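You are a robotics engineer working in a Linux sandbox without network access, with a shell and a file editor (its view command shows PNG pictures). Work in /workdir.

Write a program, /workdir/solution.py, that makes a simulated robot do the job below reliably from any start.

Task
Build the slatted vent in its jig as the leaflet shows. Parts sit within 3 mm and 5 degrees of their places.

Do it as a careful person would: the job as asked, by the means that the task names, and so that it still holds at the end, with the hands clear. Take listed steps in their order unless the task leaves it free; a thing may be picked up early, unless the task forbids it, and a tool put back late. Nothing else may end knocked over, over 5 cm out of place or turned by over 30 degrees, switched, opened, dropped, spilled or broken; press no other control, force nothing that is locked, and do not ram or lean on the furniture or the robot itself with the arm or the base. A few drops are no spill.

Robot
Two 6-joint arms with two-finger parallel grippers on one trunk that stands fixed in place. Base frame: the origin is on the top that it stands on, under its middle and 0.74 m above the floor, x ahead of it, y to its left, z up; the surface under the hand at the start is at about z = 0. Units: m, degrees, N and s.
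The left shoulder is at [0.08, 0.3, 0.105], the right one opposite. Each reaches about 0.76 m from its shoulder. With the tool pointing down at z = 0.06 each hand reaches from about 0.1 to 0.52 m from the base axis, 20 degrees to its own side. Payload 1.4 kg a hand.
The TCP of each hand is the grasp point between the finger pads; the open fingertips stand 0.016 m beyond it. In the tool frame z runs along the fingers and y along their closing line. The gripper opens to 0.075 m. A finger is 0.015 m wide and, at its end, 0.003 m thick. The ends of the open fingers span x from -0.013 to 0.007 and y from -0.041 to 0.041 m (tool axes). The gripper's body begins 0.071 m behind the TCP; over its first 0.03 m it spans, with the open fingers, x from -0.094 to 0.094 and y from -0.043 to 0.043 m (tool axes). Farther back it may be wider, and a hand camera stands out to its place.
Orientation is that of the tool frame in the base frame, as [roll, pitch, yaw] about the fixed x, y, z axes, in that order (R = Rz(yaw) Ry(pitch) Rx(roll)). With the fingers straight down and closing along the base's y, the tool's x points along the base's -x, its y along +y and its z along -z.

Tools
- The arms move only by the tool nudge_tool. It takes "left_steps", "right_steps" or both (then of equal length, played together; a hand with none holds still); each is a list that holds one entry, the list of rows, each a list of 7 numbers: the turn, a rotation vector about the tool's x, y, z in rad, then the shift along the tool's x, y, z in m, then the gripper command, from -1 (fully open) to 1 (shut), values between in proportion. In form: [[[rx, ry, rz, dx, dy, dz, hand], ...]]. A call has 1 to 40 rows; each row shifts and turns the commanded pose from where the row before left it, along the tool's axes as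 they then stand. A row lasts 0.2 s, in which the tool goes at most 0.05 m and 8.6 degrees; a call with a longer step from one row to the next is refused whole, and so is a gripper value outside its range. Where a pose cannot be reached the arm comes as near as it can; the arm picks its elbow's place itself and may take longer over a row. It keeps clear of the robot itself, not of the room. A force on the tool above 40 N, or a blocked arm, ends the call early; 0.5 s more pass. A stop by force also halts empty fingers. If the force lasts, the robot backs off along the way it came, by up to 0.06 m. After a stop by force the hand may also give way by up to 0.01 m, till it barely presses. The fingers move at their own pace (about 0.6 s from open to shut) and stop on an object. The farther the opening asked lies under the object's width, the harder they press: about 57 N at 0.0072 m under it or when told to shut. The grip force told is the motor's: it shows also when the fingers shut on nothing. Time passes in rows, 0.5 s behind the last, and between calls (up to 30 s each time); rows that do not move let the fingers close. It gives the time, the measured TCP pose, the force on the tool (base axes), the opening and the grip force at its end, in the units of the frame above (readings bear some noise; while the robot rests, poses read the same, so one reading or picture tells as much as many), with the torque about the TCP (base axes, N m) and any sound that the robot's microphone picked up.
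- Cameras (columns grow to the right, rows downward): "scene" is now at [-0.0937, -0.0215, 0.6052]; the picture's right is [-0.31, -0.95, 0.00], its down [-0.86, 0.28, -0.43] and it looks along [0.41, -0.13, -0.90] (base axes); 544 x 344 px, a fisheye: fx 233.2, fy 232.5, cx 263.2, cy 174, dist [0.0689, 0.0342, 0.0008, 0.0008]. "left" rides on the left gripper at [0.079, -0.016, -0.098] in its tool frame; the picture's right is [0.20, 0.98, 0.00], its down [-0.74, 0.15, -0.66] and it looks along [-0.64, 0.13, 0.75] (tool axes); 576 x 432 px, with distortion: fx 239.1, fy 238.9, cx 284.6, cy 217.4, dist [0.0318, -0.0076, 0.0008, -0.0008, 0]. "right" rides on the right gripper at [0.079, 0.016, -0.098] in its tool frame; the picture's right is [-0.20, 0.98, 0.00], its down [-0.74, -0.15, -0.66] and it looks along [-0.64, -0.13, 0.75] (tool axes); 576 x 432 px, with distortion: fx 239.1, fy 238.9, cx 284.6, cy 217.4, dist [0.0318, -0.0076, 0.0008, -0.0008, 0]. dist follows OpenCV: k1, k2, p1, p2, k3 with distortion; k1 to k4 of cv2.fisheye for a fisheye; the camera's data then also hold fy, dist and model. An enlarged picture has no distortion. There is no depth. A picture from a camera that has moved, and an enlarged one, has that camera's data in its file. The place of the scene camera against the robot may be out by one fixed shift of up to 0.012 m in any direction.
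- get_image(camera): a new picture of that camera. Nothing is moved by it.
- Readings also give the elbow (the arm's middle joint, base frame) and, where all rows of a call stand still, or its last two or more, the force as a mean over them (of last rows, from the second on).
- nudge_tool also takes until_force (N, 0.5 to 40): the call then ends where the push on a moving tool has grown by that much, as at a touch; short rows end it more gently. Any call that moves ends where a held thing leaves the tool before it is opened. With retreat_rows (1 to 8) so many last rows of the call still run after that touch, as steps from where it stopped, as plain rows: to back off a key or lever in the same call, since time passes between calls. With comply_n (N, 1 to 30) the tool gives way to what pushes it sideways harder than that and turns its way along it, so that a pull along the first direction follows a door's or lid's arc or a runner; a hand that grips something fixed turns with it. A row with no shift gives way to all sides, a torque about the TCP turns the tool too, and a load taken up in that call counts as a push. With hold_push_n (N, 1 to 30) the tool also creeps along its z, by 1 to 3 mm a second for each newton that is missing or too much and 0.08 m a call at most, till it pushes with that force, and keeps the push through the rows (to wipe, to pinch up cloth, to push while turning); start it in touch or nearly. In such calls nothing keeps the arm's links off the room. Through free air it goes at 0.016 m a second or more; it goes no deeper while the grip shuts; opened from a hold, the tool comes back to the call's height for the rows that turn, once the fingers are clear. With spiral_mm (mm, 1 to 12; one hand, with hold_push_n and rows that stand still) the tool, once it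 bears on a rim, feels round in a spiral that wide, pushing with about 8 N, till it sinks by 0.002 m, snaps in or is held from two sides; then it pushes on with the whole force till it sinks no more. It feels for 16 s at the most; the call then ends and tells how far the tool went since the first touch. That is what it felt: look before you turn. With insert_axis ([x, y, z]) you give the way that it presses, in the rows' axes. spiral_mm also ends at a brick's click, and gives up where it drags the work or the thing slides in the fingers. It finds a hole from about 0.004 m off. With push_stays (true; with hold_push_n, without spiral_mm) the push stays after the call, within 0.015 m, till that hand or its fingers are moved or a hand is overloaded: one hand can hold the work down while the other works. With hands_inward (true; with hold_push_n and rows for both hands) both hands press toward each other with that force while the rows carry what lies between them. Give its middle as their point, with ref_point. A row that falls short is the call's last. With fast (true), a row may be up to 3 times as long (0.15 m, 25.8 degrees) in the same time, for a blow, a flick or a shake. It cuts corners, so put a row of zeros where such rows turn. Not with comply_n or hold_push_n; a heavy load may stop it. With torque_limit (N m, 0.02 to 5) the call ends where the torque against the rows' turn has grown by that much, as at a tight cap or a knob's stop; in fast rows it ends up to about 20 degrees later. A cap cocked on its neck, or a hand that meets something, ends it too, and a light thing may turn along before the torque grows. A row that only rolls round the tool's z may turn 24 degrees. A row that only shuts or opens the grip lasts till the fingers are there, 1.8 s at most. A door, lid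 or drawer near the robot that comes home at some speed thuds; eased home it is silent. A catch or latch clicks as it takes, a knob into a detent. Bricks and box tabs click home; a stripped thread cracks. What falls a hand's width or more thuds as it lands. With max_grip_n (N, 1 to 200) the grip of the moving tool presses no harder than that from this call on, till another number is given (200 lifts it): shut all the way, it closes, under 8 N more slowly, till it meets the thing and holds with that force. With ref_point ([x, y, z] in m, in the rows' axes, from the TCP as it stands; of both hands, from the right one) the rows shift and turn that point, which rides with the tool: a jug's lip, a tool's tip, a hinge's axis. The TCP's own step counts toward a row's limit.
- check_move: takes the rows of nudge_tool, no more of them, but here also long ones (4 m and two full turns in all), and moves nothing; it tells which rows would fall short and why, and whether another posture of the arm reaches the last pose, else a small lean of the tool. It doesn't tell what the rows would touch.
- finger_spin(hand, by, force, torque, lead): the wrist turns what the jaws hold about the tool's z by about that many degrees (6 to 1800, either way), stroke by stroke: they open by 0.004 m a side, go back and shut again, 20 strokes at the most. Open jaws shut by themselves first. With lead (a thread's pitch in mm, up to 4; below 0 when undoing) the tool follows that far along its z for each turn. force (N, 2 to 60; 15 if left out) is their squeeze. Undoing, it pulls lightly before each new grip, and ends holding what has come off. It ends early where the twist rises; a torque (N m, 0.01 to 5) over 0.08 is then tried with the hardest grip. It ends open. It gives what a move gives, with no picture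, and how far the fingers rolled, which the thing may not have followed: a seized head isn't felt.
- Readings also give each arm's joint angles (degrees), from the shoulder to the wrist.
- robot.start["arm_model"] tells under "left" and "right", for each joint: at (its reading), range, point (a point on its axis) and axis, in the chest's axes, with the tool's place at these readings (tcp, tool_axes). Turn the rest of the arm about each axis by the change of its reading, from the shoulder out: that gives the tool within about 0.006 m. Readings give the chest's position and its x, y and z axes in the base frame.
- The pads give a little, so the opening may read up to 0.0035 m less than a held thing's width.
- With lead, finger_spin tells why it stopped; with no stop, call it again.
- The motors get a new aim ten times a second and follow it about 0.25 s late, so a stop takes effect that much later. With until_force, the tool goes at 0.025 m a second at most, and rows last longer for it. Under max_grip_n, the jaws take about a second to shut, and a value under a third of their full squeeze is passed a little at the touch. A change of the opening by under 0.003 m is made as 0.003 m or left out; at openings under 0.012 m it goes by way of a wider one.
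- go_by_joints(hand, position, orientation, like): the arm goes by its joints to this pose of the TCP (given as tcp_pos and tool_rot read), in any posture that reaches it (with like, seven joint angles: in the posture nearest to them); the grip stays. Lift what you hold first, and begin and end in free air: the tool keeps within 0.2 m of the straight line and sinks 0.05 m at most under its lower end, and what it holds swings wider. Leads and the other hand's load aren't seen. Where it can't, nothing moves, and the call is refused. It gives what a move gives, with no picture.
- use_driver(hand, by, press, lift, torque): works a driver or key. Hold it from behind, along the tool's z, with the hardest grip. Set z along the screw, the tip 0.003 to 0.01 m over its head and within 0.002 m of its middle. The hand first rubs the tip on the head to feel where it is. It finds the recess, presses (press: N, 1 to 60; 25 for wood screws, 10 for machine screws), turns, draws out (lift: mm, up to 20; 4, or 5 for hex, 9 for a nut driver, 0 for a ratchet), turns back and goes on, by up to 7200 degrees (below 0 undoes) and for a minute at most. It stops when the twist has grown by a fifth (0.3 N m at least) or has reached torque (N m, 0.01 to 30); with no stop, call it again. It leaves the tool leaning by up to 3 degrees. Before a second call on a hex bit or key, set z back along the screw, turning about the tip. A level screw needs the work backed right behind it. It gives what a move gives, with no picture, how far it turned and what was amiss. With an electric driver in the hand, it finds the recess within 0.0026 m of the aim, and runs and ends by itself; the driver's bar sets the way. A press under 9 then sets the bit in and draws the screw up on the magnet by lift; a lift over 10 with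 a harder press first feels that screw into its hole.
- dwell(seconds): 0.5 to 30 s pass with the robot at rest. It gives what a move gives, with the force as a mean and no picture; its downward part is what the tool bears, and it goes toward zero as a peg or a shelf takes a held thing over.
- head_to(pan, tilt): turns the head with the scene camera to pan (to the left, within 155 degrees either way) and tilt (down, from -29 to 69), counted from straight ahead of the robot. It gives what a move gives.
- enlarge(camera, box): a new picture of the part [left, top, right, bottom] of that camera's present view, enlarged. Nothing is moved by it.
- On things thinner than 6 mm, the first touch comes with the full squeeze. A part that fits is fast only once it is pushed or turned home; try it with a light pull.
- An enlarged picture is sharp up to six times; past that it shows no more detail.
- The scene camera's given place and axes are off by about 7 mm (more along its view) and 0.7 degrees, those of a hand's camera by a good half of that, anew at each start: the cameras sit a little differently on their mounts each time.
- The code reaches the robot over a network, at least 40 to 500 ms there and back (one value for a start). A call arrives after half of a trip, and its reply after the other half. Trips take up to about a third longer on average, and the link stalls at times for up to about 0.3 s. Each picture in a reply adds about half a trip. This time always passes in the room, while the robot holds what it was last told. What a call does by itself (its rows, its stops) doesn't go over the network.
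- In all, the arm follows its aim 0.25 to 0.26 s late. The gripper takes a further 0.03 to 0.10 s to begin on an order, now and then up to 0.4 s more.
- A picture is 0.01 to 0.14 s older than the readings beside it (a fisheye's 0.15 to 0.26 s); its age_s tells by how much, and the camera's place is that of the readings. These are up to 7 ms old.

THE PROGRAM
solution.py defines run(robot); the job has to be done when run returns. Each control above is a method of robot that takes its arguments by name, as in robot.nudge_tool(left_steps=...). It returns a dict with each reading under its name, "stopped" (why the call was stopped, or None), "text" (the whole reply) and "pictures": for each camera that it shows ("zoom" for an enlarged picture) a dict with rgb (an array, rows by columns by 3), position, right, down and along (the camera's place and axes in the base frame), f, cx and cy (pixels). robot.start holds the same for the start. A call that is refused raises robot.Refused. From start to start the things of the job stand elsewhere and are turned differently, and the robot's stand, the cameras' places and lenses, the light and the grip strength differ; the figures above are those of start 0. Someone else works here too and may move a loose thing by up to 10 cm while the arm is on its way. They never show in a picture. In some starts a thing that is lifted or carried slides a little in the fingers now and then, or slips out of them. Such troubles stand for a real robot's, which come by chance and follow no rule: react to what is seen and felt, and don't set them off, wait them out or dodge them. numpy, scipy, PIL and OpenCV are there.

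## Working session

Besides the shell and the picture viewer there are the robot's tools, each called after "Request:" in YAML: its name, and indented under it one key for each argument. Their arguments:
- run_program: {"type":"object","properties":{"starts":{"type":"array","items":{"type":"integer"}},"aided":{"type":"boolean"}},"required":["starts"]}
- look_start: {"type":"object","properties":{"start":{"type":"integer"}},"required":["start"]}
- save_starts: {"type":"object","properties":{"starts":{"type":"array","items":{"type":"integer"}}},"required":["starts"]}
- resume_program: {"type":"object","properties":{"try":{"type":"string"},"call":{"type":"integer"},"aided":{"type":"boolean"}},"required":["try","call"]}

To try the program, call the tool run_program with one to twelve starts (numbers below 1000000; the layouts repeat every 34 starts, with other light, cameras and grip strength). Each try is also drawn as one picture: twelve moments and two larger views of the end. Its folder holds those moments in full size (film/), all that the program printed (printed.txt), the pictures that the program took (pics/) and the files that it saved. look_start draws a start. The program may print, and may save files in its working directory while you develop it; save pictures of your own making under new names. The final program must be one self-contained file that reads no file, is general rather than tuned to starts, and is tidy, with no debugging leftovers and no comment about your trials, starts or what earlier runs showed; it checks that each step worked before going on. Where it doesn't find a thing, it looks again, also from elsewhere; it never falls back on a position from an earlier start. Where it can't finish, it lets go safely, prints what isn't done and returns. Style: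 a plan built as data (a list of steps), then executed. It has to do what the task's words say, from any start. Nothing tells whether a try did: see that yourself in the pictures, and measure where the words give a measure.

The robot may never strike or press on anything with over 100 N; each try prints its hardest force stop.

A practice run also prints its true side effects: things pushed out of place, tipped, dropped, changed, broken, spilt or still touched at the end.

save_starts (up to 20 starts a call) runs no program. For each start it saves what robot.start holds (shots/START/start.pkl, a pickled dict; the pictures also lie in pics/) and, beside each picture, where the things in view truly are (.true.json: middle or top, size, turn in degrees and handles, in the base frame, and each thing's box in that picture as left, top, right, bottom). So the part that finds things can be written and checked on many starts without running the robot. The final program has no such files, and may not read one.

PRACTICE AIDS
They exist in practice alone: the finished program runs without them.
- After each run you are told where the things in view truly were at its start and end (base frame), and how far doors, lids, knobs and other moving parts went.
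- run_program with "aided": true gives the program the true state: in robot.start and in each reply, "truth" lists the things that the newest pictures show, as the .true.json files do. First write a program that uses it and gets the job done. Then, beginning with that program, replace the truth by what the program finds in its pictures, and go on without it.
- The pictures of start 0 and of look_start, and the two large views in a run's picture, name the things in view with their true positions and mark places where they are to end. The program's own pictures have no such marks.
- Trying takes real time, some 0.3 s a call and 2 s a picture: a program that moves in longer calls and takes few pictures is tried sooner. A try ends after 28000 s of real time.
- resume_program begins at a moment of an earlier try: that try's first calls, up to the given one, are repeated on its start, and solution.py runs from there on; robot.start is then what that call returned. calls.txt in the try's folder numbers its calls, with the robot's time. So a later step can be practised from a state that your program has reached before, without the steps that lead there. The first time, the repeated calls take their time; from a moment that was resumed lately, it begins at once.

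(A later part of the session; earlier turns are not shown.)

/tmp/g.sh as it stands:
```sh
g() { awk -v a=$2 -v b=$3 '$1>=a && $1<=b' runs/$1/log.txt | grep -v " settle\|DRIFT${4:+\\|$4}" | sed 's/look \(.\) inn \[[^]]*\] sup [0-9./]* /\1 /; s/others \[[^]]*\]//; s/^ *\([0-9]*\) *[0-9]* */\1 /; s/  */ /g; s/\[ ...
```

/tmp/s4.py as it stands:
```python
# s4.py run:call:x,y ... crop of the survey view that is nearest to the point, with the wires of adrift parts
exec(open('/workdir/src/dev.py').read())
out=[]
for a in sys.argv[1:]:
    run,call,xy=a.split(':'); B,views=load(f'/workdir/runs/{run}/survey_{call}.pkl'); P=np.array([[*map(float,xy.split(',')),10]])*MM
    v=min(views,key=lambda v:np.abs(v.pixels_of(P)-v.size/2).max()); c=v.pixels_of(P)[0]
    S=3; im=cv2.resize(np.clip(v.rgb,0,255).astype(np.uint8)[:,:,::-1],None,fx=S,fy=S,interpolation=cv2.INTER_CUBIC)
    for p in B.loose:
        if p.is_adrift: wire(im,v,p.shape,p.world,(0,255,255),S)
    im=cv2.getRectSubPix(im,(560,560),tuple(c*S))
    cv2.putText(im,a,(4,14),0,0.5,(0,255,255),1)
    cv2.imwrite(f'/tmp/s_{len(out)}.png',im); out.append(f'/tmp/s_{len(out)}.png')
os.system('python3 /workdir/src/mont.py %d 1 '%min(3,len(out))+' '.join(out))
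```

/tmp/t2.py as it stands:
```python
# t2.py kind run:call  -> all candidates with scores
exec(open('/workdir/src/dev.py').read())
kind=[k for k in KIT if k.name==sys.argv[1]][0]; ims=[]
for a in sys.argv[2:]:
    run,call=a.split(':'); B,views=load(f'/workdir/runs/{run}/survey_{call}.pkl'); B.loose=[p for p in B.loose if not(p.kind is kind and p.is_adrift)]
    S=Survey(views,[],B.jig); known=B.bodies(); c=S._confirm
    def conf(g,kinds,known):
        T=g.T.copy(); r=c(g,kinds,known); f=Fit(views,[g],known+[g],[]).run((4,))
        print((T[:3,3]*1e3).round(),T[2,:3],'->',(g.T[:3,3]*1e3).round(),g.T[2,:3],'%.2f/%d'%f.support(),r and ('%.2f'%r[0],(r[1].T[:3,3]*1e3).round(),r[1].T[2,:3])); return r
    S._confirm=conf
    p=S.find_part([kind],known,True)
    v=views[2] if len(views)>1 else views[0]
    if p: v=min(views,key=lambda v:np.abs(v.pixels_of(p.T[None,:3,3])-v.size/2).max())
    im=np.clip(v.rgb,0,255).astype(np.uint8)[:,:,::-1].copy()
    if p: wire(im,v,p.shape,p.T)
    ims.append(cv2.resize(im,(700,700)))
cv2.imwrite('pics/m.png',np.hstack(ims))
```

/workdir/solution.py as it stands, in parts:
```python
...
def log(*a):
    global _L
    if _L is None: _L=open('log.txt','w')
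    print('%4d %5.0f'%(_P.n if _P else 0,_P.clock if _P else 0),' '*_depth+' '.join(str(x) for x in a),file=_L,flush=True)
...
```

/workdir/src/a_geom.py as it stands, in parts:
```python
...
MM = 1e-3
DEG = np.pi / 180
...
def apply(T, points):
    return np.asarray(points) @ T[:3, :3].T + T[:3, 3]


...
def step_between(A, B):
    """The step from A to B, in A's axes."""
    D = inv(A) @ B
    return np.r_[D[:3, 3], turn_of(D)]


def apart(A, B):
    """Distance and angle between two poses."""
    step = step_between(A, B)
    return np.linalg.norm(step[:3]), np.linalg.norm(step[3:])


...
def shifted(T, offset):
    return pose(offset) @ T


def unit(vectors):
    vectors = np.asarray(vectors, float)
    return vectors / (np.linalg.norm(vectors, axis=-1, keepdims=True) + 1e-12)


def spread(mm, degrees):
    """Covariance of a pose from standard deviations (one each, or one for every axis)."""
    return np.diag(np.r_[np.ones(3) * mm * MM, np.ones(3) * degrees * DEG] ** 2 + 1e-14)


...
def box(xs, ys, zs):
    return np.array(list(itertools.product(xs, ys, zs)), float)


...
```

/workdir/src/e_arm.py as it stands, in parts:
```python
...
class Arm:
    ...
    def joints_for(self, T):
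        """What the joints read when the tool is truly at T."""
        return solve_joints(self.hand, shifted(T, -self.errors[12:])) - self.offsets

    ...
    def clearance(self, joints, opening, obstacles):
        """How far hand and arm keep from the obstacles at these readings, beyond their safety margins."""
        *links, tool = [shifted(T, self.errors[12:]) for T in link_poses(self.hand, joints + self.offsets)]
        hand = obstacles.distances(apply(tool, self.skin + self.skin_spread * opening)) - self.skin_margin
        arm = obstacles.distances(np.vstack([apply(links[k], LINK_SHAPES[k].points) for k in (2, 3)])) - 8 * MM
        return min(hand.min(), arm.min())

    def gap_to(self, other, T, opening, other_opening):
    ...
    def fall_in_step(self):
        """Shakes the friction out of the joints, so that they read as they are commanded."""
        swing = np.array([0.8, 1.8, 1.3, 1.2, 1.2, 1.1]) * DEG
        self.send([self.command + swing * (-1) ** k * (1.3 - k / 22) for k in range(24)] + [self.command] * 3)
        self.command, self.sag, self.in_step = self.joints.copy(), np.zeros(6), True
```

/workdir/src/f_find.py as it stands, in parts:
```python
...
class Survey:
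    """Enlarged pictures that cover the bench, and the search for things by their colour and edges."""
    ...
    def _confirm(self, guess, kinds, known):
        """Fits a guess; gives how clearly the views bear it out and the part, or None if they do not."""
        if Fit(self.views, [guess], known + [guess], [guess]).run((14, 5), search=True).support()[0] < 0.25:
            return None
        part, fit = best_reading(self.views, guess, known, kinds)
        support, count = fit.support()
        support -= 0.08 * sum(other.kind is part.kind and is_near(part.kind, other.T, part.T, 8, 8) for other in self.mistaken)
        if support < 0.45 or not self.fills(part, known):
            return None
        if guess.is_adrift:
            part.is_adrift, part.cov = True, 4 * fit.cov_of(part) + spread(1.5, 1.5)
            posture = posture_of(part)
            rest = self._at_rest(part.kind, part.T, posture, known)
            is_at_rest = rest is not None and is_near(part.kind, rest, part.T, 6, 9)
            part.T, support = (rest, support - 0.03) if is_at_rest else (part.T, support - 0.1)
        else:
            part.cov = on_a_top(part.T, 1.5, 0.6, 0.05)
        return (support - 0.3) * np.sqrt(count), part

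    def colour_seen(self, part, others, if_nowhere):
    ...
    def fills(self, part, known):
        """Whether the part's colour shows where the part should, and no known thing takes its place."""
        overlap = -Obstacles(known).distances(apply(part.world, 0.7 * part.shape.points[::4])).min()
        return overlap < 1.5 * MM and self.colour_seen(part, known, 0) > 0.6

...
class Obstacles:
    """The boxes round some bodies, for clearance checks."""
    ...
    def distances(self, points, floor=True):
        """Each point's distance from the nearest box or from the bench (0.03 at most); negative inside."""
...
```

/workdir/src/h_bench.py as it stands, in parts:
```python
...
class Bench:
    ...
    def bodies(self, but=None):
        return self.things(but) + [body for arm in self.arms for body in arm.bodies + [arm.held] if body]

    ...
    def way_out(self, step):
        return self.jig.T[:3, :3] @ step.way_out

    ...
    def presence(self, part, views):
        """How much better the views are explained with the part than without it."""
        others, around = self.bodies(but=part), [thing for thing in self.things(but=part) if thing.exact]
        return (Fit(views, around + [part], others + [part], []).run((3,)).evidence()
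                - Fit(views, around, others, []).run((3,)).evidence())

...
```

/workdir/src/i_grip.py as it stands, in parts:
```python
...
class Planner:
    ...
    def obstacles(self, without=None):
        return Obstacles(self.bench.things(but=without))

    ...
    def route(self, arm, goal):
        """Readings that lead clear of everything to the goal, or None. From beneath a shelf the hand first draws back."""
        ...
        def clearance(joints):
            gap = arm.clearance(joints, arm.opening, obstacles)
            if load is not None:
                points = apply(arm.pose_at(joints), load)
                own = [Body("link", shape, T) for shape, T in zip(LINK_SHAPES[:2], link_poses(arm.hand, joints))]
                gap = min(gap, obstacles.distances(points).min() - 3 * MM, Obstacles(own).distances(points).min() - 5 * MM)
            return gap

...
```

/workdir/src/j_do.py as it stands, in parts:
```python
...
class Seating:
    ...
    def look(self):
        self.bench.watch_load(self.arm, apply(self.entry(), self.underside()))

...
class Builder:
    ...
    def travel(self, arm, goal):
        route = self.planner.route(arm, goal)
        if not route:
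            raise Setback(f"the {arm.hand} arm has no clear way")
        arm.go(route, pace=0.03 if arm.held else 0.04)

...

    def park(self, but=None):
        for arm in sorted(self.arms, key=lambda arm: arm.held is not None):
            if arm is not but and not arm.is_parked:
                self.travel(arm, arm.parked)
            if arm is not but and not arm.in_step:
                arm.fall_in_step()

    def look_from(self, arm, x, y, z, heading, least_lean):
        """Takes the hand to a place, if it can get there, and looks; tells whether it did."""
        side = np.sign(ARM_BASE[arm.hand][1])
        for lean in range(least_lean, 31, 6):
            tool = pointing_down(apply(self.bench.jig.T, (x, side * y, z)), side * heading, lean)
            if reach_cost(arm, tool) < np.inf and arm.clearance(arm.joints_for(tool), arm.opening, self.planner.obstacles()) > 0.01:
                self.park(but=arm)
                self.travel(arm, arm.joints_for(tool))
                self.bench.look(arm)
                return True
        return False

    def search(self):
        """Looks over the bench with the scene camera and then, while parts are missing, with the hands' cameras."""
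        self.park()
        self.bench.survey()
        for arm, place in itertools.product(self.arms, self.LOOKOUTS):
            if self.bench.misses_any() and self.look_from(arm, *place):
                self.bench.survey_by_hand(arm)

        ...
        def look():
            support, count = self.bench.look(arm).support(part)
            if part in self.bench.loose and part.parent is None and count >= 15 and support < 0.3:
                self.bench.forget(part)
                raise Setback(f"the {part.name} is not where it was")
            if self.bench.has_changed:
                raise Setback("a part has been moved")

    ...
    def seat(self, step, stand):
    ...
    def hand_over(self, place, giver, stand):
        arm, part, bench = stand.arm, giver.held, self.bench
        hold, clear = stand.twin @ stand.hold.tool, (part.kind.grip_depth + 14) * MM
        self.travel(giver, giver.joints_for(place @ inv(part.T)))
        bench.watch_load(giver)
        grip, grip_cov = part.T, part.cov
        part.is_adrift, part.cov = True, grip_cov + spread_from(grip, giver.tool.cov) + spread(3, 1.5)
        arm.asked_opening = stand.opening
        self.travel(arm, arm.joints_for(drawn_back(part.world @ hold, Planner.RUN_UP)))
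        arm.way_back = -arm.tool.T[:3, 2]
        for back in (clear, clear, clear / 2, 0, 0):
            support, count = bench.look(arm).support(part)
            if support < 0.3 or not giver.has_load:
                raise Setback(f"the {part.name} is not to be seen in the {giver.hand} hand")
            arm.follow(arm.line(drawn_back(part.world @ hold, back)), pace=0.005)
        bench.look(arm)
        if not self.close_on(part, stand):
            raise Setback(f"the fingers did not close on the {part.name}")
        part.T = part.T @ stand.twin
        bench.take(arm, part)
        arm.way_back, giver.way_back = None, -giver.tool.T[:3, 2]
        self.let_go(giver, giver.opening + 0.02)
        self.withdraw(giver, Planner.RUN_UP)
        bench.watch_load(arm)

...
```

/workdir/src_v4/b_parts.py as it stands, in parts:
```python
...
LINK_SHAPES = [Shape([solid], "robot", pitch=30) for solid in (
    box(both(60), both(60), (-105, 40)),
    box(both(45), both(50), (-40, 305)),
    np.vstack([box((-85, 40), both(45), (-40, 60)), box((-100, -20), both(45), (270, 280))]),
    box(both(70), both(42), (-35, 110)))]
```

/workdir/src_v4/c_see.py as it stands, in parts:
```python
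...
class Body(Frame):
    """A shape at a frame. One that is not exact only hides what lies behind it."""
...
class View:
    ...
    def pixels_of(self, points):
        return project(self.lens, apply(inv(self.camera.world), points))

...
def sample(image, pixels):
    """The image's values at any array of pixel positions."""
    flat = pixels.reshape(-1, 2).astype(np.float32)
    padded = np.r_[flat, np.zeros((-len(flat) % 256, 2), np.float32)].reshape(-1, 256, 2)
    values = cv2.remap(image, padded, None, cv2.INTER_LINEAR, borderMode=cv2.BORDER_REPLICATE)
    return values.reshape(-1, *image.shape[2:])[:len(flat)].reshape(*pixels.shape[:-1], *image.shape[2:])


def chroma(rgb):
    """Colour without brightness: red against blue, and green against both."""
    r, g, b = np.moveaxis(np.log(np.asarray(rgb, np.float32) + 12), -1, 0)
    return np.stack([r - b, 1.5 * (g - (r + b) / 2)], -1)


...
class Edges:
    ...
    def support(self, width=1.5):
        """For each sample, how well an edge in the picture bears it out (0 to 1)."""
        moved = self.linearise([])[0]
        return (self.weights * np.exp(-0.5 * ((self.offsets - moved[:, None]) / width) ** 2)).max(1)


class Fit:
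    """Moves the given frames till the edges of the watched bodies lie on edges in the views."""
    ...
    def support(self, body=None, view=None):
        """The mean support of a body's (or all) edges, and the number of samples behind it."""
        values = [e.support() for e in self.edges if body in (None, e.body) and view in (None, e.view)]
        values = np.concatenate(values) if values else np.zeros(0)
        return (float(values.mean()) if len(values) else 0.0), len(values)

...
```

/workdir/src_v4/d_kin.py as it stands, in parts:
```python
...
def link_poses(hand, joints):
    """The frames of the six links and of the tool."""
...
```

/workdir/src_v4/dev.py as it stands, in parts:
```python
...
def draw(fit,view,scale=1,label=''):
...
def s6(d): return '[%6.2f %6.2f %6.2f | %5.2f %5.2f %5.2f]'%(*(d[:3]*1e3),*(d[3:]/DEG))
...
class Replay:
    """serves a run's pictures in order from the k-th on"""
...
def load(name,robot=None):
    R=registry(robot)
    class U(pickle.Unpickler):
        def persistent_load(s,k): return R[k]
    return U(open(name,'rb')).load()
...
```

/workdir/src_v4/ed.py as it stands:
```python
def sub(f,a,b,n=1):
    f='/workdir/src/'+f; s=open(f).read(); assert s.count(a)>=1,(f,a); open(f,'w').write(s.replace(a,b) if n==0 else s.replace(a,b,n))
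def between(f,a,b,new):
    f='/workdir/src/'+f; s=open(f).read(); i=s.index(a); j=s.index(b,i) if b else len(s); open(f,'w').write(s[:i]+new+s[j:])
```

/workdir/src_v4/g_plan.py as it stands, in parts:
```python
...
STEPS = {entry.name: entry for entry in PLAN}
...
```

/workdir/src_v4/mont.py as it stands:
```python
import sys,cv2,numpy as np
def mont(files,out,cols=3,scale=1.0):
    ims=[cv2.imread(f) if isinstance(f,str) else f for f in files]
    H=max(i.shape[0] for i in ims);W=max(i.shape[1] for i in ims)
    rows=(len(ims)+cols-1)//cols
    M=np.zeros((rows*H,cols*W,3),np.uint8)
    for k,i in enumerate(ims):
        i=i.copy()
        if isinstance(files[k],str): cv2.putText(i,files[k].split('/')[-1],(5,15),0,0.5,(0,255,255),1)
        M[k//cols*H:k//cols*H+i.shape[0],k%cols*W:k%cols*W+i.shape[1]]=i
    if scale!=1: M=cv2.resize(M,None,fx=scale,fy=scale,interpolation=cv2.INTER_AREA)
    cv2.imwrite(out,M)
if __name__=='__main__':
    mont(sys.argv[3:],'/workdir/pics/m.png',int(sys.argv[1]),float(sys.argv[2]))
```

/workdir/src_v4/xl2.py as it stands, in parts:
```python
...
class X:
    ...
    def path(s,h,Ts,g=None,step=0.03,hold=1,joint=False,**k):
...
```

View /workdir/pics/m.png

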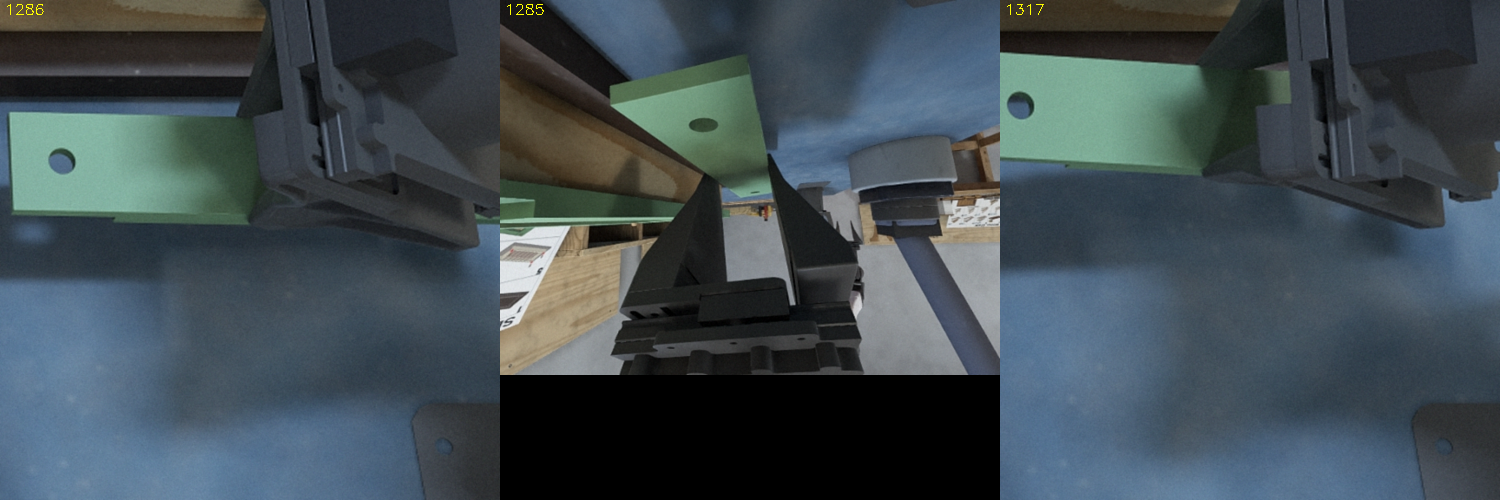

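```bash
cd /workdir && cat > /tmp/t5.py <<'E'
exec(open('/workdir/src/dev.py').read())
import re
rows=[]
for f in sorted(glob.glob('/workdir/runs/02[01]*/log.txt'))+sorted(glob.glob('/workdir/runs/01[89]*/log.txt')):
    d=os.path.dirname(f); L=open(f).read().splitlines(); shown=0
    for i,l in enumerate(L[:-2]):
        m=re.search(r' go (.) n (\d) miss \[([^\]]*)\]',l)
        if not m: continue
        miss=np.array([float(x) for x in m.group(3).split()]); n=int(l.split()[0]); lk=d+'/lk/%04d.pkl'%(n+1)
        if not os.path.exists(lk) or n<34: continue
        big=np.abs(miss).max()>2.2
        if not big and (n*7)%5: continue
        try: b,arm,*_=load(lk)
        except Exception as e: continue
        links=link_poses(arm.hand,arm.joints-miss*DEG)
        own=Obstacles([Body('l',s,T) for s,T in zip(LINK_SHAPES[:2],links)])
        gap=own.distances(apply(links[-1],arm.skin),floor=False).min()
        rows.append((big,arm.joints[2]/DEG-miss[2],gap))
        if big and shown<3: shown+=1; print(d.split('/')[-1],n,miss,(arm.joints/DEG-miss).round(),'gap %.0f'%(gap*1e3))
R=np.array(rows); ok=R[R[:,0]==0]; print(len(ok),np.sort(ok[:,1])[-15:],np.sort(ok[:,2])[:15]*1e3)
E
python3 /tmp/t5.py
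```

```text
020_start15 683 [ 0.41 -1.67  2.96 -1.01 -0.34  0.45] [  72.   46.   46.   82.   21. -113.] gap 30
020_start17 197 [ 0.08 -1.14  2.59 -1.76  1.06  0.04] [-73.  35.  63.  61. -49. -59.] gap 30
020_start17 424 [ 0.53 -2.04  3.38 -2.    0.13  0.58] [35. 41. 50. 70. 12. 33.] gap 30
020_start4 739 [ 0.37 -1.37  2.6  -0.91 -0.04  0.13] [51. 35. 58. 81.  7. 54.] gap 30
020_start7 150 [ 0.    1.91 -2.24  1.76  0.73 -0.17] [-69.  39.  53.  70. -36. -62.] gap 30
021_start11 752 [ 0.57 -1.46  2.38 -0.41 -0.15  0.67] [  72.   44.   49.   80.   20. -108.] gap 30
021_start13 611 [ 0.33 -1.63  2.3  -1.55  0.08  0.36] [33. 39. 54. 68.  6. 35.] gap 30
021_start18 189 [-0.07 -1.13  2.31 -1.02 -0.08 -0.1 ] [ 24.  46.  50.  56. -46. -56.] gap 30
021_start19 180 [-0.06 -1.38  2.67 -1.04 -0.07 -0.18] [ 23.  47.  50.  51. -46. -57.] gap 30
021_start3 710 [ 0.02 -1.92  3.58 -1.4  -0.6   0.01] [  71.   44.   50.   80.   18. -110.] gap 30
021_start4 594 [  0.2   -3.     6.41 -12.53   0.14   0.12] [-71.  65.  13.  97. -14. 109.] gap 30
021_start4 621 [ 0.41  1.15 -0.82  3.79  0.08  0.23] [-63.  38.  52.  62.  -8. -57.] gap 30
021_start4 623 [ 0.1  -0.3   1.04  3.59  0.18 -0.  ] [-65.  56.  26.  80. -14. -64.] gap 30
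021_start5 537 [ 0.41  0.33 -1.09 -0.29 -2.95  2.12] [-34. -33. 156. -35.  57.  31.] gap 30
021_start5 1043 [ 0.38 -0.36  2.24 -0.87 -1.18  0.28] [  73.   44.   49.   79.   20. -108.] gap 30
018_start10 560 [-0.43 -1.44  2.44 -1.63  0.28 -0.48] [ 18.  38.  55.  82.  -1. -43.] gap 30
018_start14 155 [-0.07 -0.73  2.24 -0.44  0.77 -0.09] [-71.  39.  55.  77. -19. 111.] gap 30
018_start4 677 [ 0.72 -1.45  3.09 -1.58 -0.57  0.48] [52. 34. 59. 80.  7. 54.] gap 30
018_start8 703 [ 0.16 -0.27  2.27 -0.58 -0.45  0.23] [  69.   44.   47.   80.    9. -113.] gap 30
019_start10 252 [ 0.33 -1.16  2.26 -1.27 -0.03  0.41] [-27.  40.  53.  80.  -1. -94.] gap 30
470 [122.9  126.28 126.73 126.86 129.12 129.6  130.69 131.17 131.36 131.8  135.84 138.18 139.78 142.27 159.49] [-8.57 13.28 17.89 30.   30.   30.   30.   30.   30.   30.   30.   30.   30.   30.   30.  ]
```

```bash
cd /workdir && cat > /tmp/t6.py <<'E'
exec(open('/workdir/src/dev.py').read())
for run,n,miss in (('021_start4',1282,[-1.22,1.53,-5.95,2.73,2.32,-0.95]),('021_start4',1285,0),('021_start4',1303,0),('021_start4',1316,0),('021_start5',538,0)):
    b,arm,*_=load(f'runs/{run}/lk/%04d.pkl'%n)
    for q in (arm.joints,arm.command):
        links=link_poses(arm.hand,q); own=[Obstacles([Body('l',s,T)]) for s,T in zip(LINK_SHAPES[:2],links)]
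        print(run,n,(q/DEG).round(),[round(o.distances(apply(links[-1],arm.skin),floor=False).min()*1e3) for o in own],[round(o.distances(apply(links[3],LINK_SHAPES[3].points),floor=False).min()*1e3) for o in own],(links[4][:3,3]*1e3).round(),(links[-1][:3,3]*1e3).round())
E
python3 /tmp/t6.py; source /tmp/g.sh; W=170 g 021_start5 505 562 " opening\| lower" | head -70
```

```text
021_start4 1282 [ 35. -45. 144.  53. -30. -44.] [-12, -17] [30, 30] [ 157. -232.  246.] [ 163. -159.   90.]
021_start4 1282 [ 37. -47. 151.  50. -31. -42.] [-24, -22] [12, 23] [ 150. -232.  219.] [ 145. -158.   63.]
021_start4 1285 [ 35. -48. 154.  44. -31. -44.] [-12, -3] [10, 15] [ 152. -234.  207.] [ 160. -156.   54.]
021_start4 1285 [ 39. -49. 160.  42. -31. -40.] [-30, -2] [-8, -8] [ 142. -234.  183.] [ 139. -159.   28.]
021_start4 1303 [ 38. -40. 154.  42. -30. -42.] [-18, -2] [11, 16] [ 160. -221.  191.] [ 148. -156.   33.]
021_start4 1303 [ 42. -33. 160.  40. -30. -37.] [-41, -1] [3, -6] [ 154. -216.  157.] [ 116. -168.   -4.]
021_start4 1316 [ 38. -56. 156.  38. -31. -41.] [3, 9] [8, 14] [ 140. -236.  213.] [ 167. -139.   74.]
021_start4 1316 [ 41. -50. 161.  39. -30. -38.] [-29, 0] [-6, -10] [ 139. -230.  181.] [ 136. -153.   27.]
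021_start5 538 [-33. -33. 155. -35.  54.  33.] [30, 30] [30, 30] [218. 196. 250.] [252.  30. 220.]
021_start5 538 [-33. -34. 156. -35.  57.  32.] [30, 30] [30, 30] [216. 199. 247.] [239.  32. 214.]
505 r part 0.81/63 [-10.8 -21.0 1.4|-0.97 -0.22 -3.16] est-true [0.8 -1.1 -0.2] y-31.0 t90
507 r part 0.81/65 [-6.7 -22.2 1.0|-0.49 0.08 -2.36] est-true [0.8 -1.2 -0.2] y-31.0 t90
509 r part 0.80/69 [1.3 -1.7 -0.2| 0.31 0.04 2.47] est-true [1.5 -1.2 -0.8] y-31.0 t90
511 r part 0.80/69 [1.4 -1.7 -0.2| 0.25 0.03 2.45] est-true [1.5 -1.3 -0.7] y-31.0 t90
513 r part 0.80/69 [1.2 -1.6 -0.2| 0.27 0.03 2.52] est-true [1.4 -1.2 -0.7] y-31.0 t90
515 r held 0.80/54 [1.4 -1.2 0.3|-0.05 0.22 2.56] est-true [2.4 -0.6 -0.3] y-2.0 t90
516 follow  F[-2. -1. -2.]
517 r held 0.79/54 [1.3 -1.2 0.3|-0.05 0.23 2.48] est-true [1.6 -0.6 -0.4] y-1.0 t90
517 HAND_OVER [340. 0. 170.] left cost 5.0 z [0. 0. -1.] tip [0. 0. 12.] tilt 0 open 28 short 0
518 go r 
519 r held 0.69/77 [33.9 0.2 11.6|-2.37 -125.76 -125.99] est-true [-1. 1.8 -1. ] y36.0 t54
520 go l 
521 l part 0.72/73 [2.4 8.0 -57.1| 2.27 -0.86 1.94] est-true [0.5 -0.6 0.7] y36.0 t54
522 follow  F[2. -1. 2.]
523 l part 0.73/66 [-0.0 2.6 -26.0| 0.72 0.16 0.13] est-true [0.3 -0.3 1.1] y36.0 t54
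524 follow  F[2. 0. 1.]
525 l part 0.73/66 [-0.1 2.6 -25.7| 0.70 0.22 -0.03] est-true [1.2 -0. 1.2] y36.0 t54
526 follow  F[-0. -0. 1.]
527 l part 0.71/68 [0.2 -1.4 -17.0| 0.18 0.08 0.30] est-true [1.1 -2.2 -0.4] y36.0 t54
528 follow  F[2. -1. 2.]
529 l part 0.64/70 [0.6 1.8 0.6| 0.18 0.28 -0.09] est-true [1.1 -1.6 0.1] y36.0 t54
530 follow  F[2. -0. 1.]
531 l part 0.64/72 [1.3 -0.3 -1.4| 0.19 -0.08 0.22] est-true [0.9 -1.6 0.1] y36.0 t54
534 WITHDRAW
535 follow  F[0. -0. -1.]
536 l held 0.68/65 [1.2 -0.0 -1.4|-0.03 0.21 -179.90] est-true [1.2 -1.7 -0.8] y36.0 t54
536 HAND_OVER [260. 0. 200.] right cost 0.0 z [0. 0. -1.] tip [0. 0. 12.] tilt 0 open 28 short 0
537 go l 
538 l held 0.66/91 [-1.2 0.1 1.8|-179.90 0.21 0.18] est-true [0.2 -2.3 4.4] y3.0 t91
538 SETBACK the right arm has no clear way
538 RECOVER
541 SET_DOWN [205. -51. 24.] left cost 0.0 z [-0. -0. -1.] tip [1. 0. 14.] tilt 0 open 16 short 0
541 SETBACK the right arm has no clear way
541 RECOVER
544 SET_DOWN [205. -51. 24.] left cost 0.0 z [-0. -0. -1.] tip [1. 0. 14.] tilt 0 open 16 short 0
544 SETBACK the right arm has no clear way
544 RECOVER
547 SET_DOWN [205. -51. 24.] left cost 0.0 z [-0. -0. -1.] tip [1. 0. 14.] tilt 0 open 16 short 0
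547 SETBACK the right arm has no clear way
547 HAND_OVER [260. 0. 200.] right cost 0.0 z [0. 0. -1.] tip [0. 0. 12.] tilt 0 open 28 short 0
548 go l 
549 l held 0.68/92 [-1.1 -0.2 3.8|179.75 -0.27 -0.02] est-true [1.1 -4.5 3.3] y1.0 t90
549 SETBACK the right arm has no clear way
549 RECOVER
552 SET_DOWN [205. -1. 24.] left cost 0.0 z [-0. 0. -1.] tip [1. -0. 16.] tilt 0 open 17 short 0
552 SETBACK the right arm has no clear way
552 RECOVER
555 SET_DOWN [205. -1. 24.] left cost 0.0 z [-0. 0. -1.] tip [1. -0. 16.] tilt 0 open 17 short 0
555 SETBACK the right arm has no clear way
555 RECOVER
558 SET_DOWN [205. -1. 24.] left cost 0.0 z [-0. 0. -1.] tip [1. -0. 16.] tilt 0 open 17 short 0
558 SETBACK the right arm has no clear way
558 HAND_OVER [260. 0. 200.] right cost 0.0 z [0. 0. -1.] tip [0. 0. 12.] tilt 0 open 28 short 0
559 go l 
560 SLID [-0.2 -0.2 2.3| 0.25 0.02 -0.17]
560 l held 0.68/92 [-1.0 -0.3 4.8|179.64 -0.25 0.07] est-true [1.2 -5.5 4.3] y0.0 t90
561 go r 
562 r part 0.67/93 [-6.0 -6.2 59.7|-1.34 -9.49 0.32] est-true [0.2 -7.5 1.5] y0.0 t84
```

```bash
cd /workdir && cat > /tmp/e.py <<'E'
exec(open('/workdir/src/ed.py').read())
sub('e_arm.py','''        hand = obstacles.distances(apply(tool, self.skin + self.skin_spread * opening)) - self.skin_margin
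        arm = obstacles.distances(np.vstack([apply(links[k], LINK_SHAPES[k].points) for k in (2, 3)])) - 8 * MM
        return min(hand.min(), arm.min())
''','''        skin = apply(tool, self.skin + self.skin_spread * opening)
        hand = obstacles.distances(skin) - self.skin_margin
        arm = obstacles.distances(np.vstack([apply(links[k], LINK_SHAPES[k].points) for k in (2, 3)])) - 8 * MM
        return min(hand.min(), arm.min(), self.gap_to_itself(joints, skin) if joints[2] > 130 * DEG else np.inf)

    def gap_to_itself(self, joints, points):
        """How far some points keep from this arm's own shoulder and upper arm."""
        links = [Body("link", shape, T) for shape, T in zip(LINK_SHAPES[:2], link_poses(self.hand, joints))]
        return Obstacles(links).distances(points, floor=False).min()
''')
sub('i_grip.py','''                own = [Body("link", shape, T) for shape, T in zip(LINK_SHAPES[:2], link_poses(arm.hand, joints))]
                gap = min(gap, obstacles.distances(points).min() - 3 * MM, Obstacles(own).distances(points).min() - 5 * MM)
''','''                gap = min(gap, obstacles.distances(points).min() - 3 * MM, arm.gap_to_itself(joints, points) - 5 * MM)
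''')
between('j_do.py','    def park(self','    def look_from(','''    def park(self, but=None):
        """Takes the arms out of the way; where one of them hems in the other, it goes first."""
        for arm, other in itertools.permutations(self.arms):
            if arm is not but and not arm.is_parked:
                if not other.is_parked and not self.planner.route(arm, arm.parked):
                    self.travel(other, other.parked)
                self.travel(arm, arm.parked)
            if arm is not but and not arm.in_step:
                arm.fall_in_step()

''')
sub('j_do.py','''        self.travel(giver, giver.joints_for(place''','''        self.park(but=giver)
        self.travel(giver, giver.joints_for(place''')
E
python3 /tmp/e.py; grep -h "PICK\|SETBACK\|SURVEY\|INJECT\|HAND_OVER\|PUSH " runs/021_start5/log.txt | awk '$1>330 && $1<520' | cut -c1-230;  grep -h "PICK\|SETBACK\|SURVEY\|INJECT\|HAND_OVER\|PUSH " runs/021_start4/log.txt | awk '$1>450 && $1<740' | cut -c1-260; python3 /tmp/s4.py 021_start5:347:300,-300 021_start4:470:330,-300
```

```text
 334   587  INJECT drop 0.19 [ 324. -254.  114.]
 336   590  SETBACK injected drop
 347   599   SURVEY missing {'slat': 1} jig [323.83  -1.24] []
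 352   616   SURVEY missing {'slat': 1} jig [323.83  -1.24] []
 356   620   SURVEY missing {'slat': 1} jig [323.83  -1.24] []
 360   626   SURVEY missing {'slat': 1} jig [323.83  -1.24] []
 364   631   SURVEY missing {'slat': 1} jig [323.83  -1.24] []
 370   647   SURVEY missing {} jig [323.83  -1.24] [('slat', [318.0, -262.0, 40.0], [0.0, 0.0, 1.0], 'est-true [ 4.  14.3 20.7] y-31.0 t90')]
 370   647 PICK slat at [ 329. -263.   40.] up [0. 0. 1.] right cost 0.5 z [ 0.17  0.   -0.98] tip [ 0.  0. 13.] tilt 0 open 26 short 0
 372   655  SETBACK the slat is not where it was
 383   665   SURVEY missing {'slat': 1} jig [323.83  -1.24] []
 388   682   SURVEY missing {'slat': 1} jig [323.83  -1.24] []
 392   686   SURVEY missing {'slat': 1} jig [323.83  -1.24] []
 396   692   SURVEY missing {'slat': 1} jig [323.83  -1.24] []
 400   697   SURVEY missing {'slat': 1} jig [323.83  -1.24] []
 406   713   SURVEY missing {} jig [323.83  -1.24] [('slat', [318.0, -261.0, 40.0], [0.0, 0.0, 1.0], 'est-true [ 3.8 15.3 20.7] y-31.0 t90')]
 406   713 PICK slat at [ 328. -262.   40.] up [0. 0. 1.] right cost 0.6 z [ 0.  0. -1.] tip [-15.   0.  12.] tilt 0 open 26 short 0
 408   721  SETBACK the slat is not where it was
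 419   730   SURVEY missing {'slat': 1} jig [323.83  -1.24] []
 424   748   SURVEY missing {'slat': 1} jig [323.83  -1.24] []
 428   752   SURVEY missing {'slat': 1} jig [323.83  -1.24] []
 432   758   SURVEY missing {'slat': 1} jig [323.83  -1.24] []
 436   763   SURVEY missing {'slat': 1} jig [323.83  -1.24] []
 442   779   SURVEY missing {} jig [323.83  -1.24] [('slat', [318.0, -262.0, 37.0], [0.11, 0.12, 0.99], 'est-true [ 3.5 13.6 18.3] y-31.0 t90')]
 442   779 PICK slat at [ 328. -264.   37.] up [0.11 0.12 0.99] right cost 0.7 z [ 0.  0. -1.] tip [ 0.  0. 12.] tilt 0 open 26 short 0
 458   804  SETBACK the slat is not where it was
 470   816   SURVEY missing {'slat': 1} jig [323.83  -1.24] []
 475   834   SURVEY missing {'slat': 1} jig [323.83  -1.24] []
 479   838   SURVEY missing {'slat': 1} jig [323.83  -1.24] []
 483   844   SURVEY missing {'slat': 1} jig [323.83  -1.24] []
 487   849   SURVEY missing {'slat': 1} jig [323.83  -1.24] []
 493   865   SURVEY missing {'slat': 1} jig [323.83  -1.24] []
 497   869   SURVEY missing {'slat': 1} jig [323.83  -1.24] []
 501   876   SURVEY missing {} jig [323.83  -1.24] [('slat', [311.0, -276.0, 19.0], [0.0, 1.0, 0.0], 'est-true [-2.6  0.4 -0.3] y-31.0 t90')]
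 501   876 PICK slat at [ 322. -277.   19.] up [0. 1. 0.] right cost 1.5 z [ 0. -1. -0.] tip [35. -1. -0.] tilt 0 open 68 short 0
 517   897 HAND_OVER [340.   0. 170.] left cost 5.0 z [ 0.  0. -1.] tip [ 0.  0. 12.] tilt 0 open 28 short 0
 457   878  INJECT drop 0.84 [ 321. -180.  118.]
 459   881  SETBACK injected drop
 470   891   SURVEY missing {} jig [ 316.96 -108.06] [('slat', [325.0, -166.0, 44.0], [0.34, 0.94, 0.0], 'est-true [ 0.4 -0.   0.3] y180.0 t98')]
 470   891 PICK slat at [ 330. -174.   44.] up [0.34 0.94 0.  ] left cost 5.2 z [-0. -1. -0.] tip [53. -1. -0.] tilt -12 open 68 short 0
 488   936  SETBACK the fingers did not close on the slat
 501   955   SURVEY missing {} jig [ 316.96 -108.06] [('slat', [330.0, -178.0, 46.0], [0.34, 0.94, 0.07], 'est-true [-0.4 -0.2  0.8] y-180.0 t95')]
 501   955 PICK slat at [ 335. -186.   46.] up [0.34 0.94 0.07] left cost 4.7 z [ 0.26 -0.97 -0.  ] tip [35.  1.  0.] tilt 8 open 68 short 0
 513   990  SETBACK the fingers did not close on the slat
 526  1010   SURVEY missing {} jig [ 316.96 -108.06] [('slat', [318.0, -189.0, 56.0], [-0.04, 0.99, -0.13], 'est-true [-12.3   2.7  10.9] y180.0 t90')]
 526  1010 PICK slat at [ 323. -197.   56.] up [-0.04  0.99 -0.13] left cost 3.9 z [-0.5  -0.87 -0.  ] tip [35.  2.  0.] tilt 4 open 68 short 0
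 546  1057  SETBACK the fingers did not close on the slat
 559  1075   SURVEY missing {} jig [ 316.96 -108.06] [('slat', [317.0, -187.0, 60.0], [-0.09, 0.99, -0.11], 'est-true [-11.2   4.1  16.4] y180.0 t90')]
 559  1075 PICK slat at [ 322. -195.   60.] up [-0.09  0.99 -0.11] left cost 3.0 z [-0.26 -0.97 -0.  ] tip [35.  1.  0.] tilt 0 open 61 short 0
 577  1119  SETBACK the fingers did not close on the slat
 590  1141   SURVEY missing {} jig [ 316.96 -108.06] [('slat', [318.0, -186.0, 64.0], [-0.18, 0.98, -0.07], 'est-true [-10.    5.2  20.1] y180.0 t90')]
 590  1141 PICK slat at [ 323. -194.   64.] up [-0.18  0.98 -0.07] left cost 2.1 z [-0.26 -0.97 -0.  ] tip [18.  1.  0.] tilt 0 open 68 short 0
 607  1184  SETBACK something is in the way of the left hand
 619  1204   SURVEY missing {} jig [ 316.96 -108.06] [('slat', [317.0, -187.0, 59.0], [-0.07, 0.99, -0.1], 'est-true [-11.    4.   15.2] y180.0 t90')]
 619  1204 PICK slat at [ 322. -195.   59.] up [-0.07  0.99 -0.1 ] left cost 4.1 z [-0.26 -0.97 -0.  ] tip [35.  1.  0.] tilt 8 open 68 short 0
 637  1246  SETBACK the fingers did not close on the slat
 650  1266   SURVEY missing {} jig [ 316.96 -108.06] [('slat', [324.0, -189.0, 51.0], [-0.27, 0.96, -0.09], 'est-true [-3.6  0.7  7.1] y180.0 t90')]
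 650  1266 PICK slat at [ 329. -197.   51.] up [-0.27  0.96 -0.09] left cost 3.5 z [-0.5  -0.87 -0.  ] tip [-35.   2.   0.] tilt 4 open 68 short 0
 670  1317  SETBACK the fingers did not close on the slat
 683  1337   SURVEY missing {} jig [ 316.96 -108.06] [('slat', [329.0, -193.0, 44.0], [-0.34, 0.94, -0.0], 'est-true [ 2.  -0.7  0.4] y180.0 t90')]
 683  1337 PICK slat at [ 334. -201.   44.] up [-0.34  0.94 -0.  ] right cost 2.0 z [ 0.26 -0.97 -0.  ] tip [-53.   1.   0.] tilt 0 open 68 short 0
 699  1374 HAND_OVER [340.   0. 170.] left cost 5.0 z [ 0.  0. -1.] tip [ 0.  0. 12.] tilt 0 open 28 short 0
 718  1409 HAND_OVER [260.   0. 200.] right cost 1.5 z [-0.17  0.   -0.98] tip [ 0.  0. 13.] tilt 0 open 28 short 10
```

View /workdir/pics/m.png

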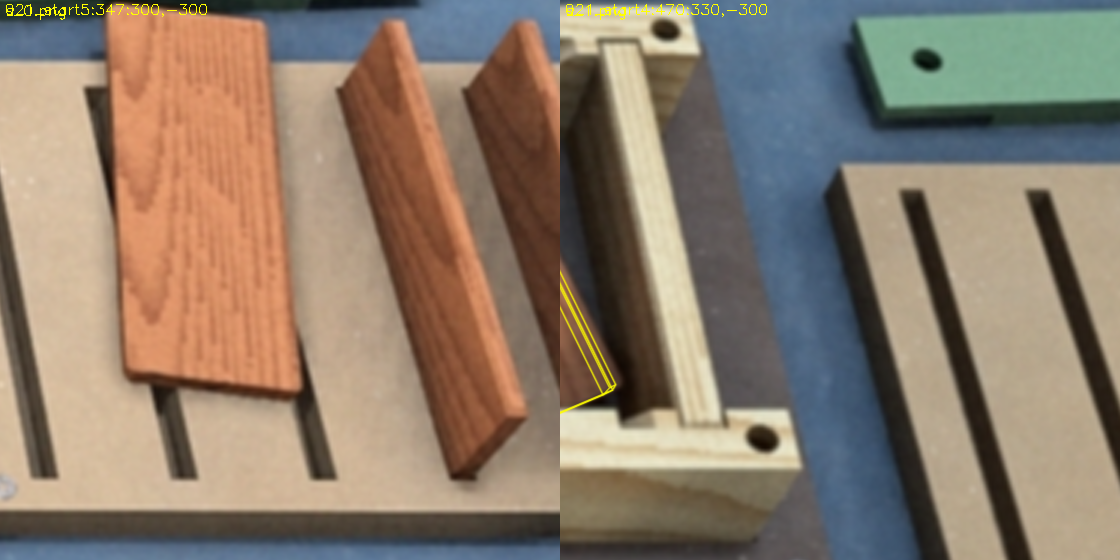

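```bash
cd /workdir && python3 /tmp/t2.py slat 021_start5:347; cat > /tmp/t7.py <<'E'
exec(open('/workdir/src/dev.py').read())
B,views=load('runs/021_start5/survey_347.pkl'); S=Survey(views,[],B.jig); v=views[1]
px=v.pixels_of(np.array([[.322,-.277,.022]])+box(np.linspace(-.03,.03,5),np.linspace(-.01,.01,3),[0]))
print({k:round(float(sample(o,px).mean()),2) for k,o in S.odds[1].items()})
f=lambda rgb:np.r_[chroma(rgb),np.log(rgb.mean()+12)]
print(sample(v.rgb,px).mean(0),f(sample(v.rgb,px).mean(0))-f(sample(v.rgb,v.pixels_of(np.array([[.15,-.15,0]]))).mean(0)))
E
python3 /tmp/t7.py
```

```text
[ 319. -261.   24.] [0. 0. 1.] -> [ 321. -261.   24.] [0. 0. 1.] 0.17/172 None
[ 327. -288.   24.] [0. 0. 1.] -> [ 319. -288.   24.] [-0. -0.  1.] 0.34/196 None
[ 307. -286.   24.] [0. 0. 1.] -> [ 308. -286.   24.] [0. 0. 1.] 0.36/190 None
[ 319. -274.   24.] [0. 0. 1.] -> [ 318. -273.   24.] [0. 0. 1.] 0.21/173 None
[ 322. -279.   24.] [0. 0. 1.] -> [ 328. -289.   24.] [ 0. -0.  1.] 0.27/202 None
[ 308. -270.   24.] [0. 0. 1.] -> [ 306. -272.   24.] [ 0. -0.  1.] 0.17/183 None
[ 307. -254.   40.] [0. 0. 1.] -> [ 307. -254.   41.] [-0.1   0.03  0.99] 0.27/216 None
[ 319. -280.   40.] [0. 0. 1.] -> [ 319. -280.   39.] [-0.06 -0.08  1.  ] 0.22/272 None
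[ 297. -278.   40.] [0. 0. 1.] -> [ 298. -274.   36.] [ 0.08 -0.25  0.96] 0.29/274 None
[ 324. -278.   19.] [ 0.  1. -0.] -> [ 324. -278.   17.] [-0.04  1.    0.02] 0.80/169 None
[ 324. -279.   19.] [-0.  1.  0.] -> [ 324. -279.   16.] [ 0.06  1.   -0.04] 0.76/129 None
[ 326. -277.   19.] [-0.  1. -0.] -> [ 327. -274.   17.] [-0.03  0.97 -0.26] 0.35/127 None
{'bench': 0.0, 'jig': 0.0, 'holder': 0.0, 'pine': 0.0, 'cedar': 1.0, 'green': 0.0, 'paper': 0.0, 'robot': 0.0}
[212.38 139.2   97.99] [ 1.1  -0.08  0.06]
```

```bash
cd /workdir && cat > /tmp/e.py <<'E'
exec(open('/workdir/src/ed.py').read())
sub('f_find.py','''        if support < 0.45 or not self.fills(part, known):
            return None
''','''        if support < 0.45:
            return None
''')
sub('f_find.py','''        return (support - 0.3) * np.sqrt(count), part
''','''        return ((support - 0.3) * np.sqrt(count), part) if self.fills(part, known) else None
''')
sub('f_find.py','return overlap < 1.5 * MM and','return overlap < (3.5 if part.is_adrift else 1.5) * MM and')
E
python3 /tmp/e.py; python3 /tmp/t2.py slat 021_start5:347 | tail -3; grep -h "SEATED.*board" runs/02*/log.txt runs/018*/log.txt | awk '{print $4,$8}' | sort | awk '{a[$1]=a[$1]" "$2} END{for(k in a)print k,a[k]}'; grep -n "SEATED right end" runs/021_start10/log.txt | cut -c1-170; cat > /tmp/t8.py <<'E'
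# t8.py run call name: guesses in guides
exec(open('/workdir/src/dev.py').read())
run,call,name=sys.argv[1],int(sys.argv[2]),sys.argv[3]
b,arm,a,pics,st=load(f'runs/{run}/lk/%04d.pkl'%(call-1)); arm.robot=b.robot=Replay(run,pics); fit=b.look(arm,*a); views=fit.views
p=b.seated[name]; step=STEPS[name]; home=min((b.seat(step)@t for t in p.kind.twins),key=lambda T:apart(T,p.T)[1]); ims=[]
for out in (0,4,8):
    p.T,p.cov=shifted(home,unit(b.way_out(step))*out*MM),spread(.7,.5); f=Fit(views,[p],b.bodies(),[p]).run((5,3))
    print(out,s6(step_between(home,p.T)),['%.1f'%b.presence(p,[v]) for v in views],[f.support(p,v) for v in views])
    if out<8: ims.append(np.hstack([cv2.resize(draw(f,v,2),(800,int(800*v.size[1]/v.size[0])))[:600] if v.size[1]>=.75*v.size[0] else np.vstack([cv2.resize(draw(f,v,2),(800,int(800*v.size[1]/v.size[0]))),np.zeros((600,800,3),np.uint8)])[:600] for v in views]))
cv2.imwrite('pics/m.png',np.vstack(ims))
E
python3 /tmp/t8.py 021_start10 $(grep "SEATED right end" runs/021_start10/log.txt | head -1 | awk '{print $1}') "right end board"
```

```text
[ 324. -278.   19.] [ 0.  1. -0.] -> [ 324. -278.   17.] [-0.04  1.    0.02] 0.80/169 ('6.27', array([ 323., -278.,   19.]), array([ 0.,  1., -0.]))
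[ 324. -279.   19.] [-0.  1.  0.] -> [ 324. -279.   16.] [ 0.06  1.   -0.04] 0.76/129 None
[ 326. -277.   19.] [-0.  1. -0.] -> [ 327. -274.   17.] [-0.03  0.97 -0.26] 0.35/127 None
left  -0.0 -0.0 -0.1 -0.1 -0.1 -0.1 -0.2 -0.2 -0.2 -0.2 -0.2 -0.2 -0.3 -0.4 -0.4 -0.4 -0.6 -0.7 -1.0 0.0 0.1 0.1 0.1 0.1 0.1 0.3 0.4 0.5 0.6 0.9 0.9 1.3 1.6
right  -0.0 -0.0 -0.1 -0.1 -0.1 -0.1 -0.2 -0.2 -0.2 -0.2 -0.3 -0.3 -0.3 -0.3 -0.3 0.0 0.0 0.0 0.1 0.2 0.2 0.2 0.3 0.4 0.5 0.8 0.9 1.0 1.4 1.7 1.9 3.5 3.6 3.7 3.8
249: 254   554  SEATED right end board out 3.8 est-true [-228.8  -18.8   15.3] y2.0 t0 [ -0.8   0.4   3.3|-1.46  0.27 -0.59]
265: 267   582  SEATED right end board out 3.5 est-true [-229.3  -19.    15. ] y2.0 t0 [ -1.3   0.2   3.0|-1.67 -0.29 -0.52]
279: 278   606  SEATED right end board out 3.7 est-true [-229.3  -19.    15. ] y2.0 t0 [ -1.3   0.2   3.0|-1.78 -0.43 -0.35]
295: 291   633  SEATED right end board out 3.6 est-true [-228.7  -18.9   15.2] y2.0 t0 [ -0.7   0.3   3.2|-1.58  0.23 -0.50]
0 [ -0.61   0.11  -0.27 | -0.11 -0.03 -0.07] ['31.8', '18.3'] [(0.6144961361053293, 63), (0.5852746600118777, 53)]
4 [ -0.65   0.58   3.32 | -1.46  0.27 -0.23] ['33.9', '24.2'] [(0.6102905100067377, 64), (0.5756934525282534, 82)]
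8 [ -0.76   1.06   7.73 | -0.17  0.03  0.11] ['24.7', '-1.6'] [(0.5260178847259083, 67), (0.27217942179832466, 80)]
```

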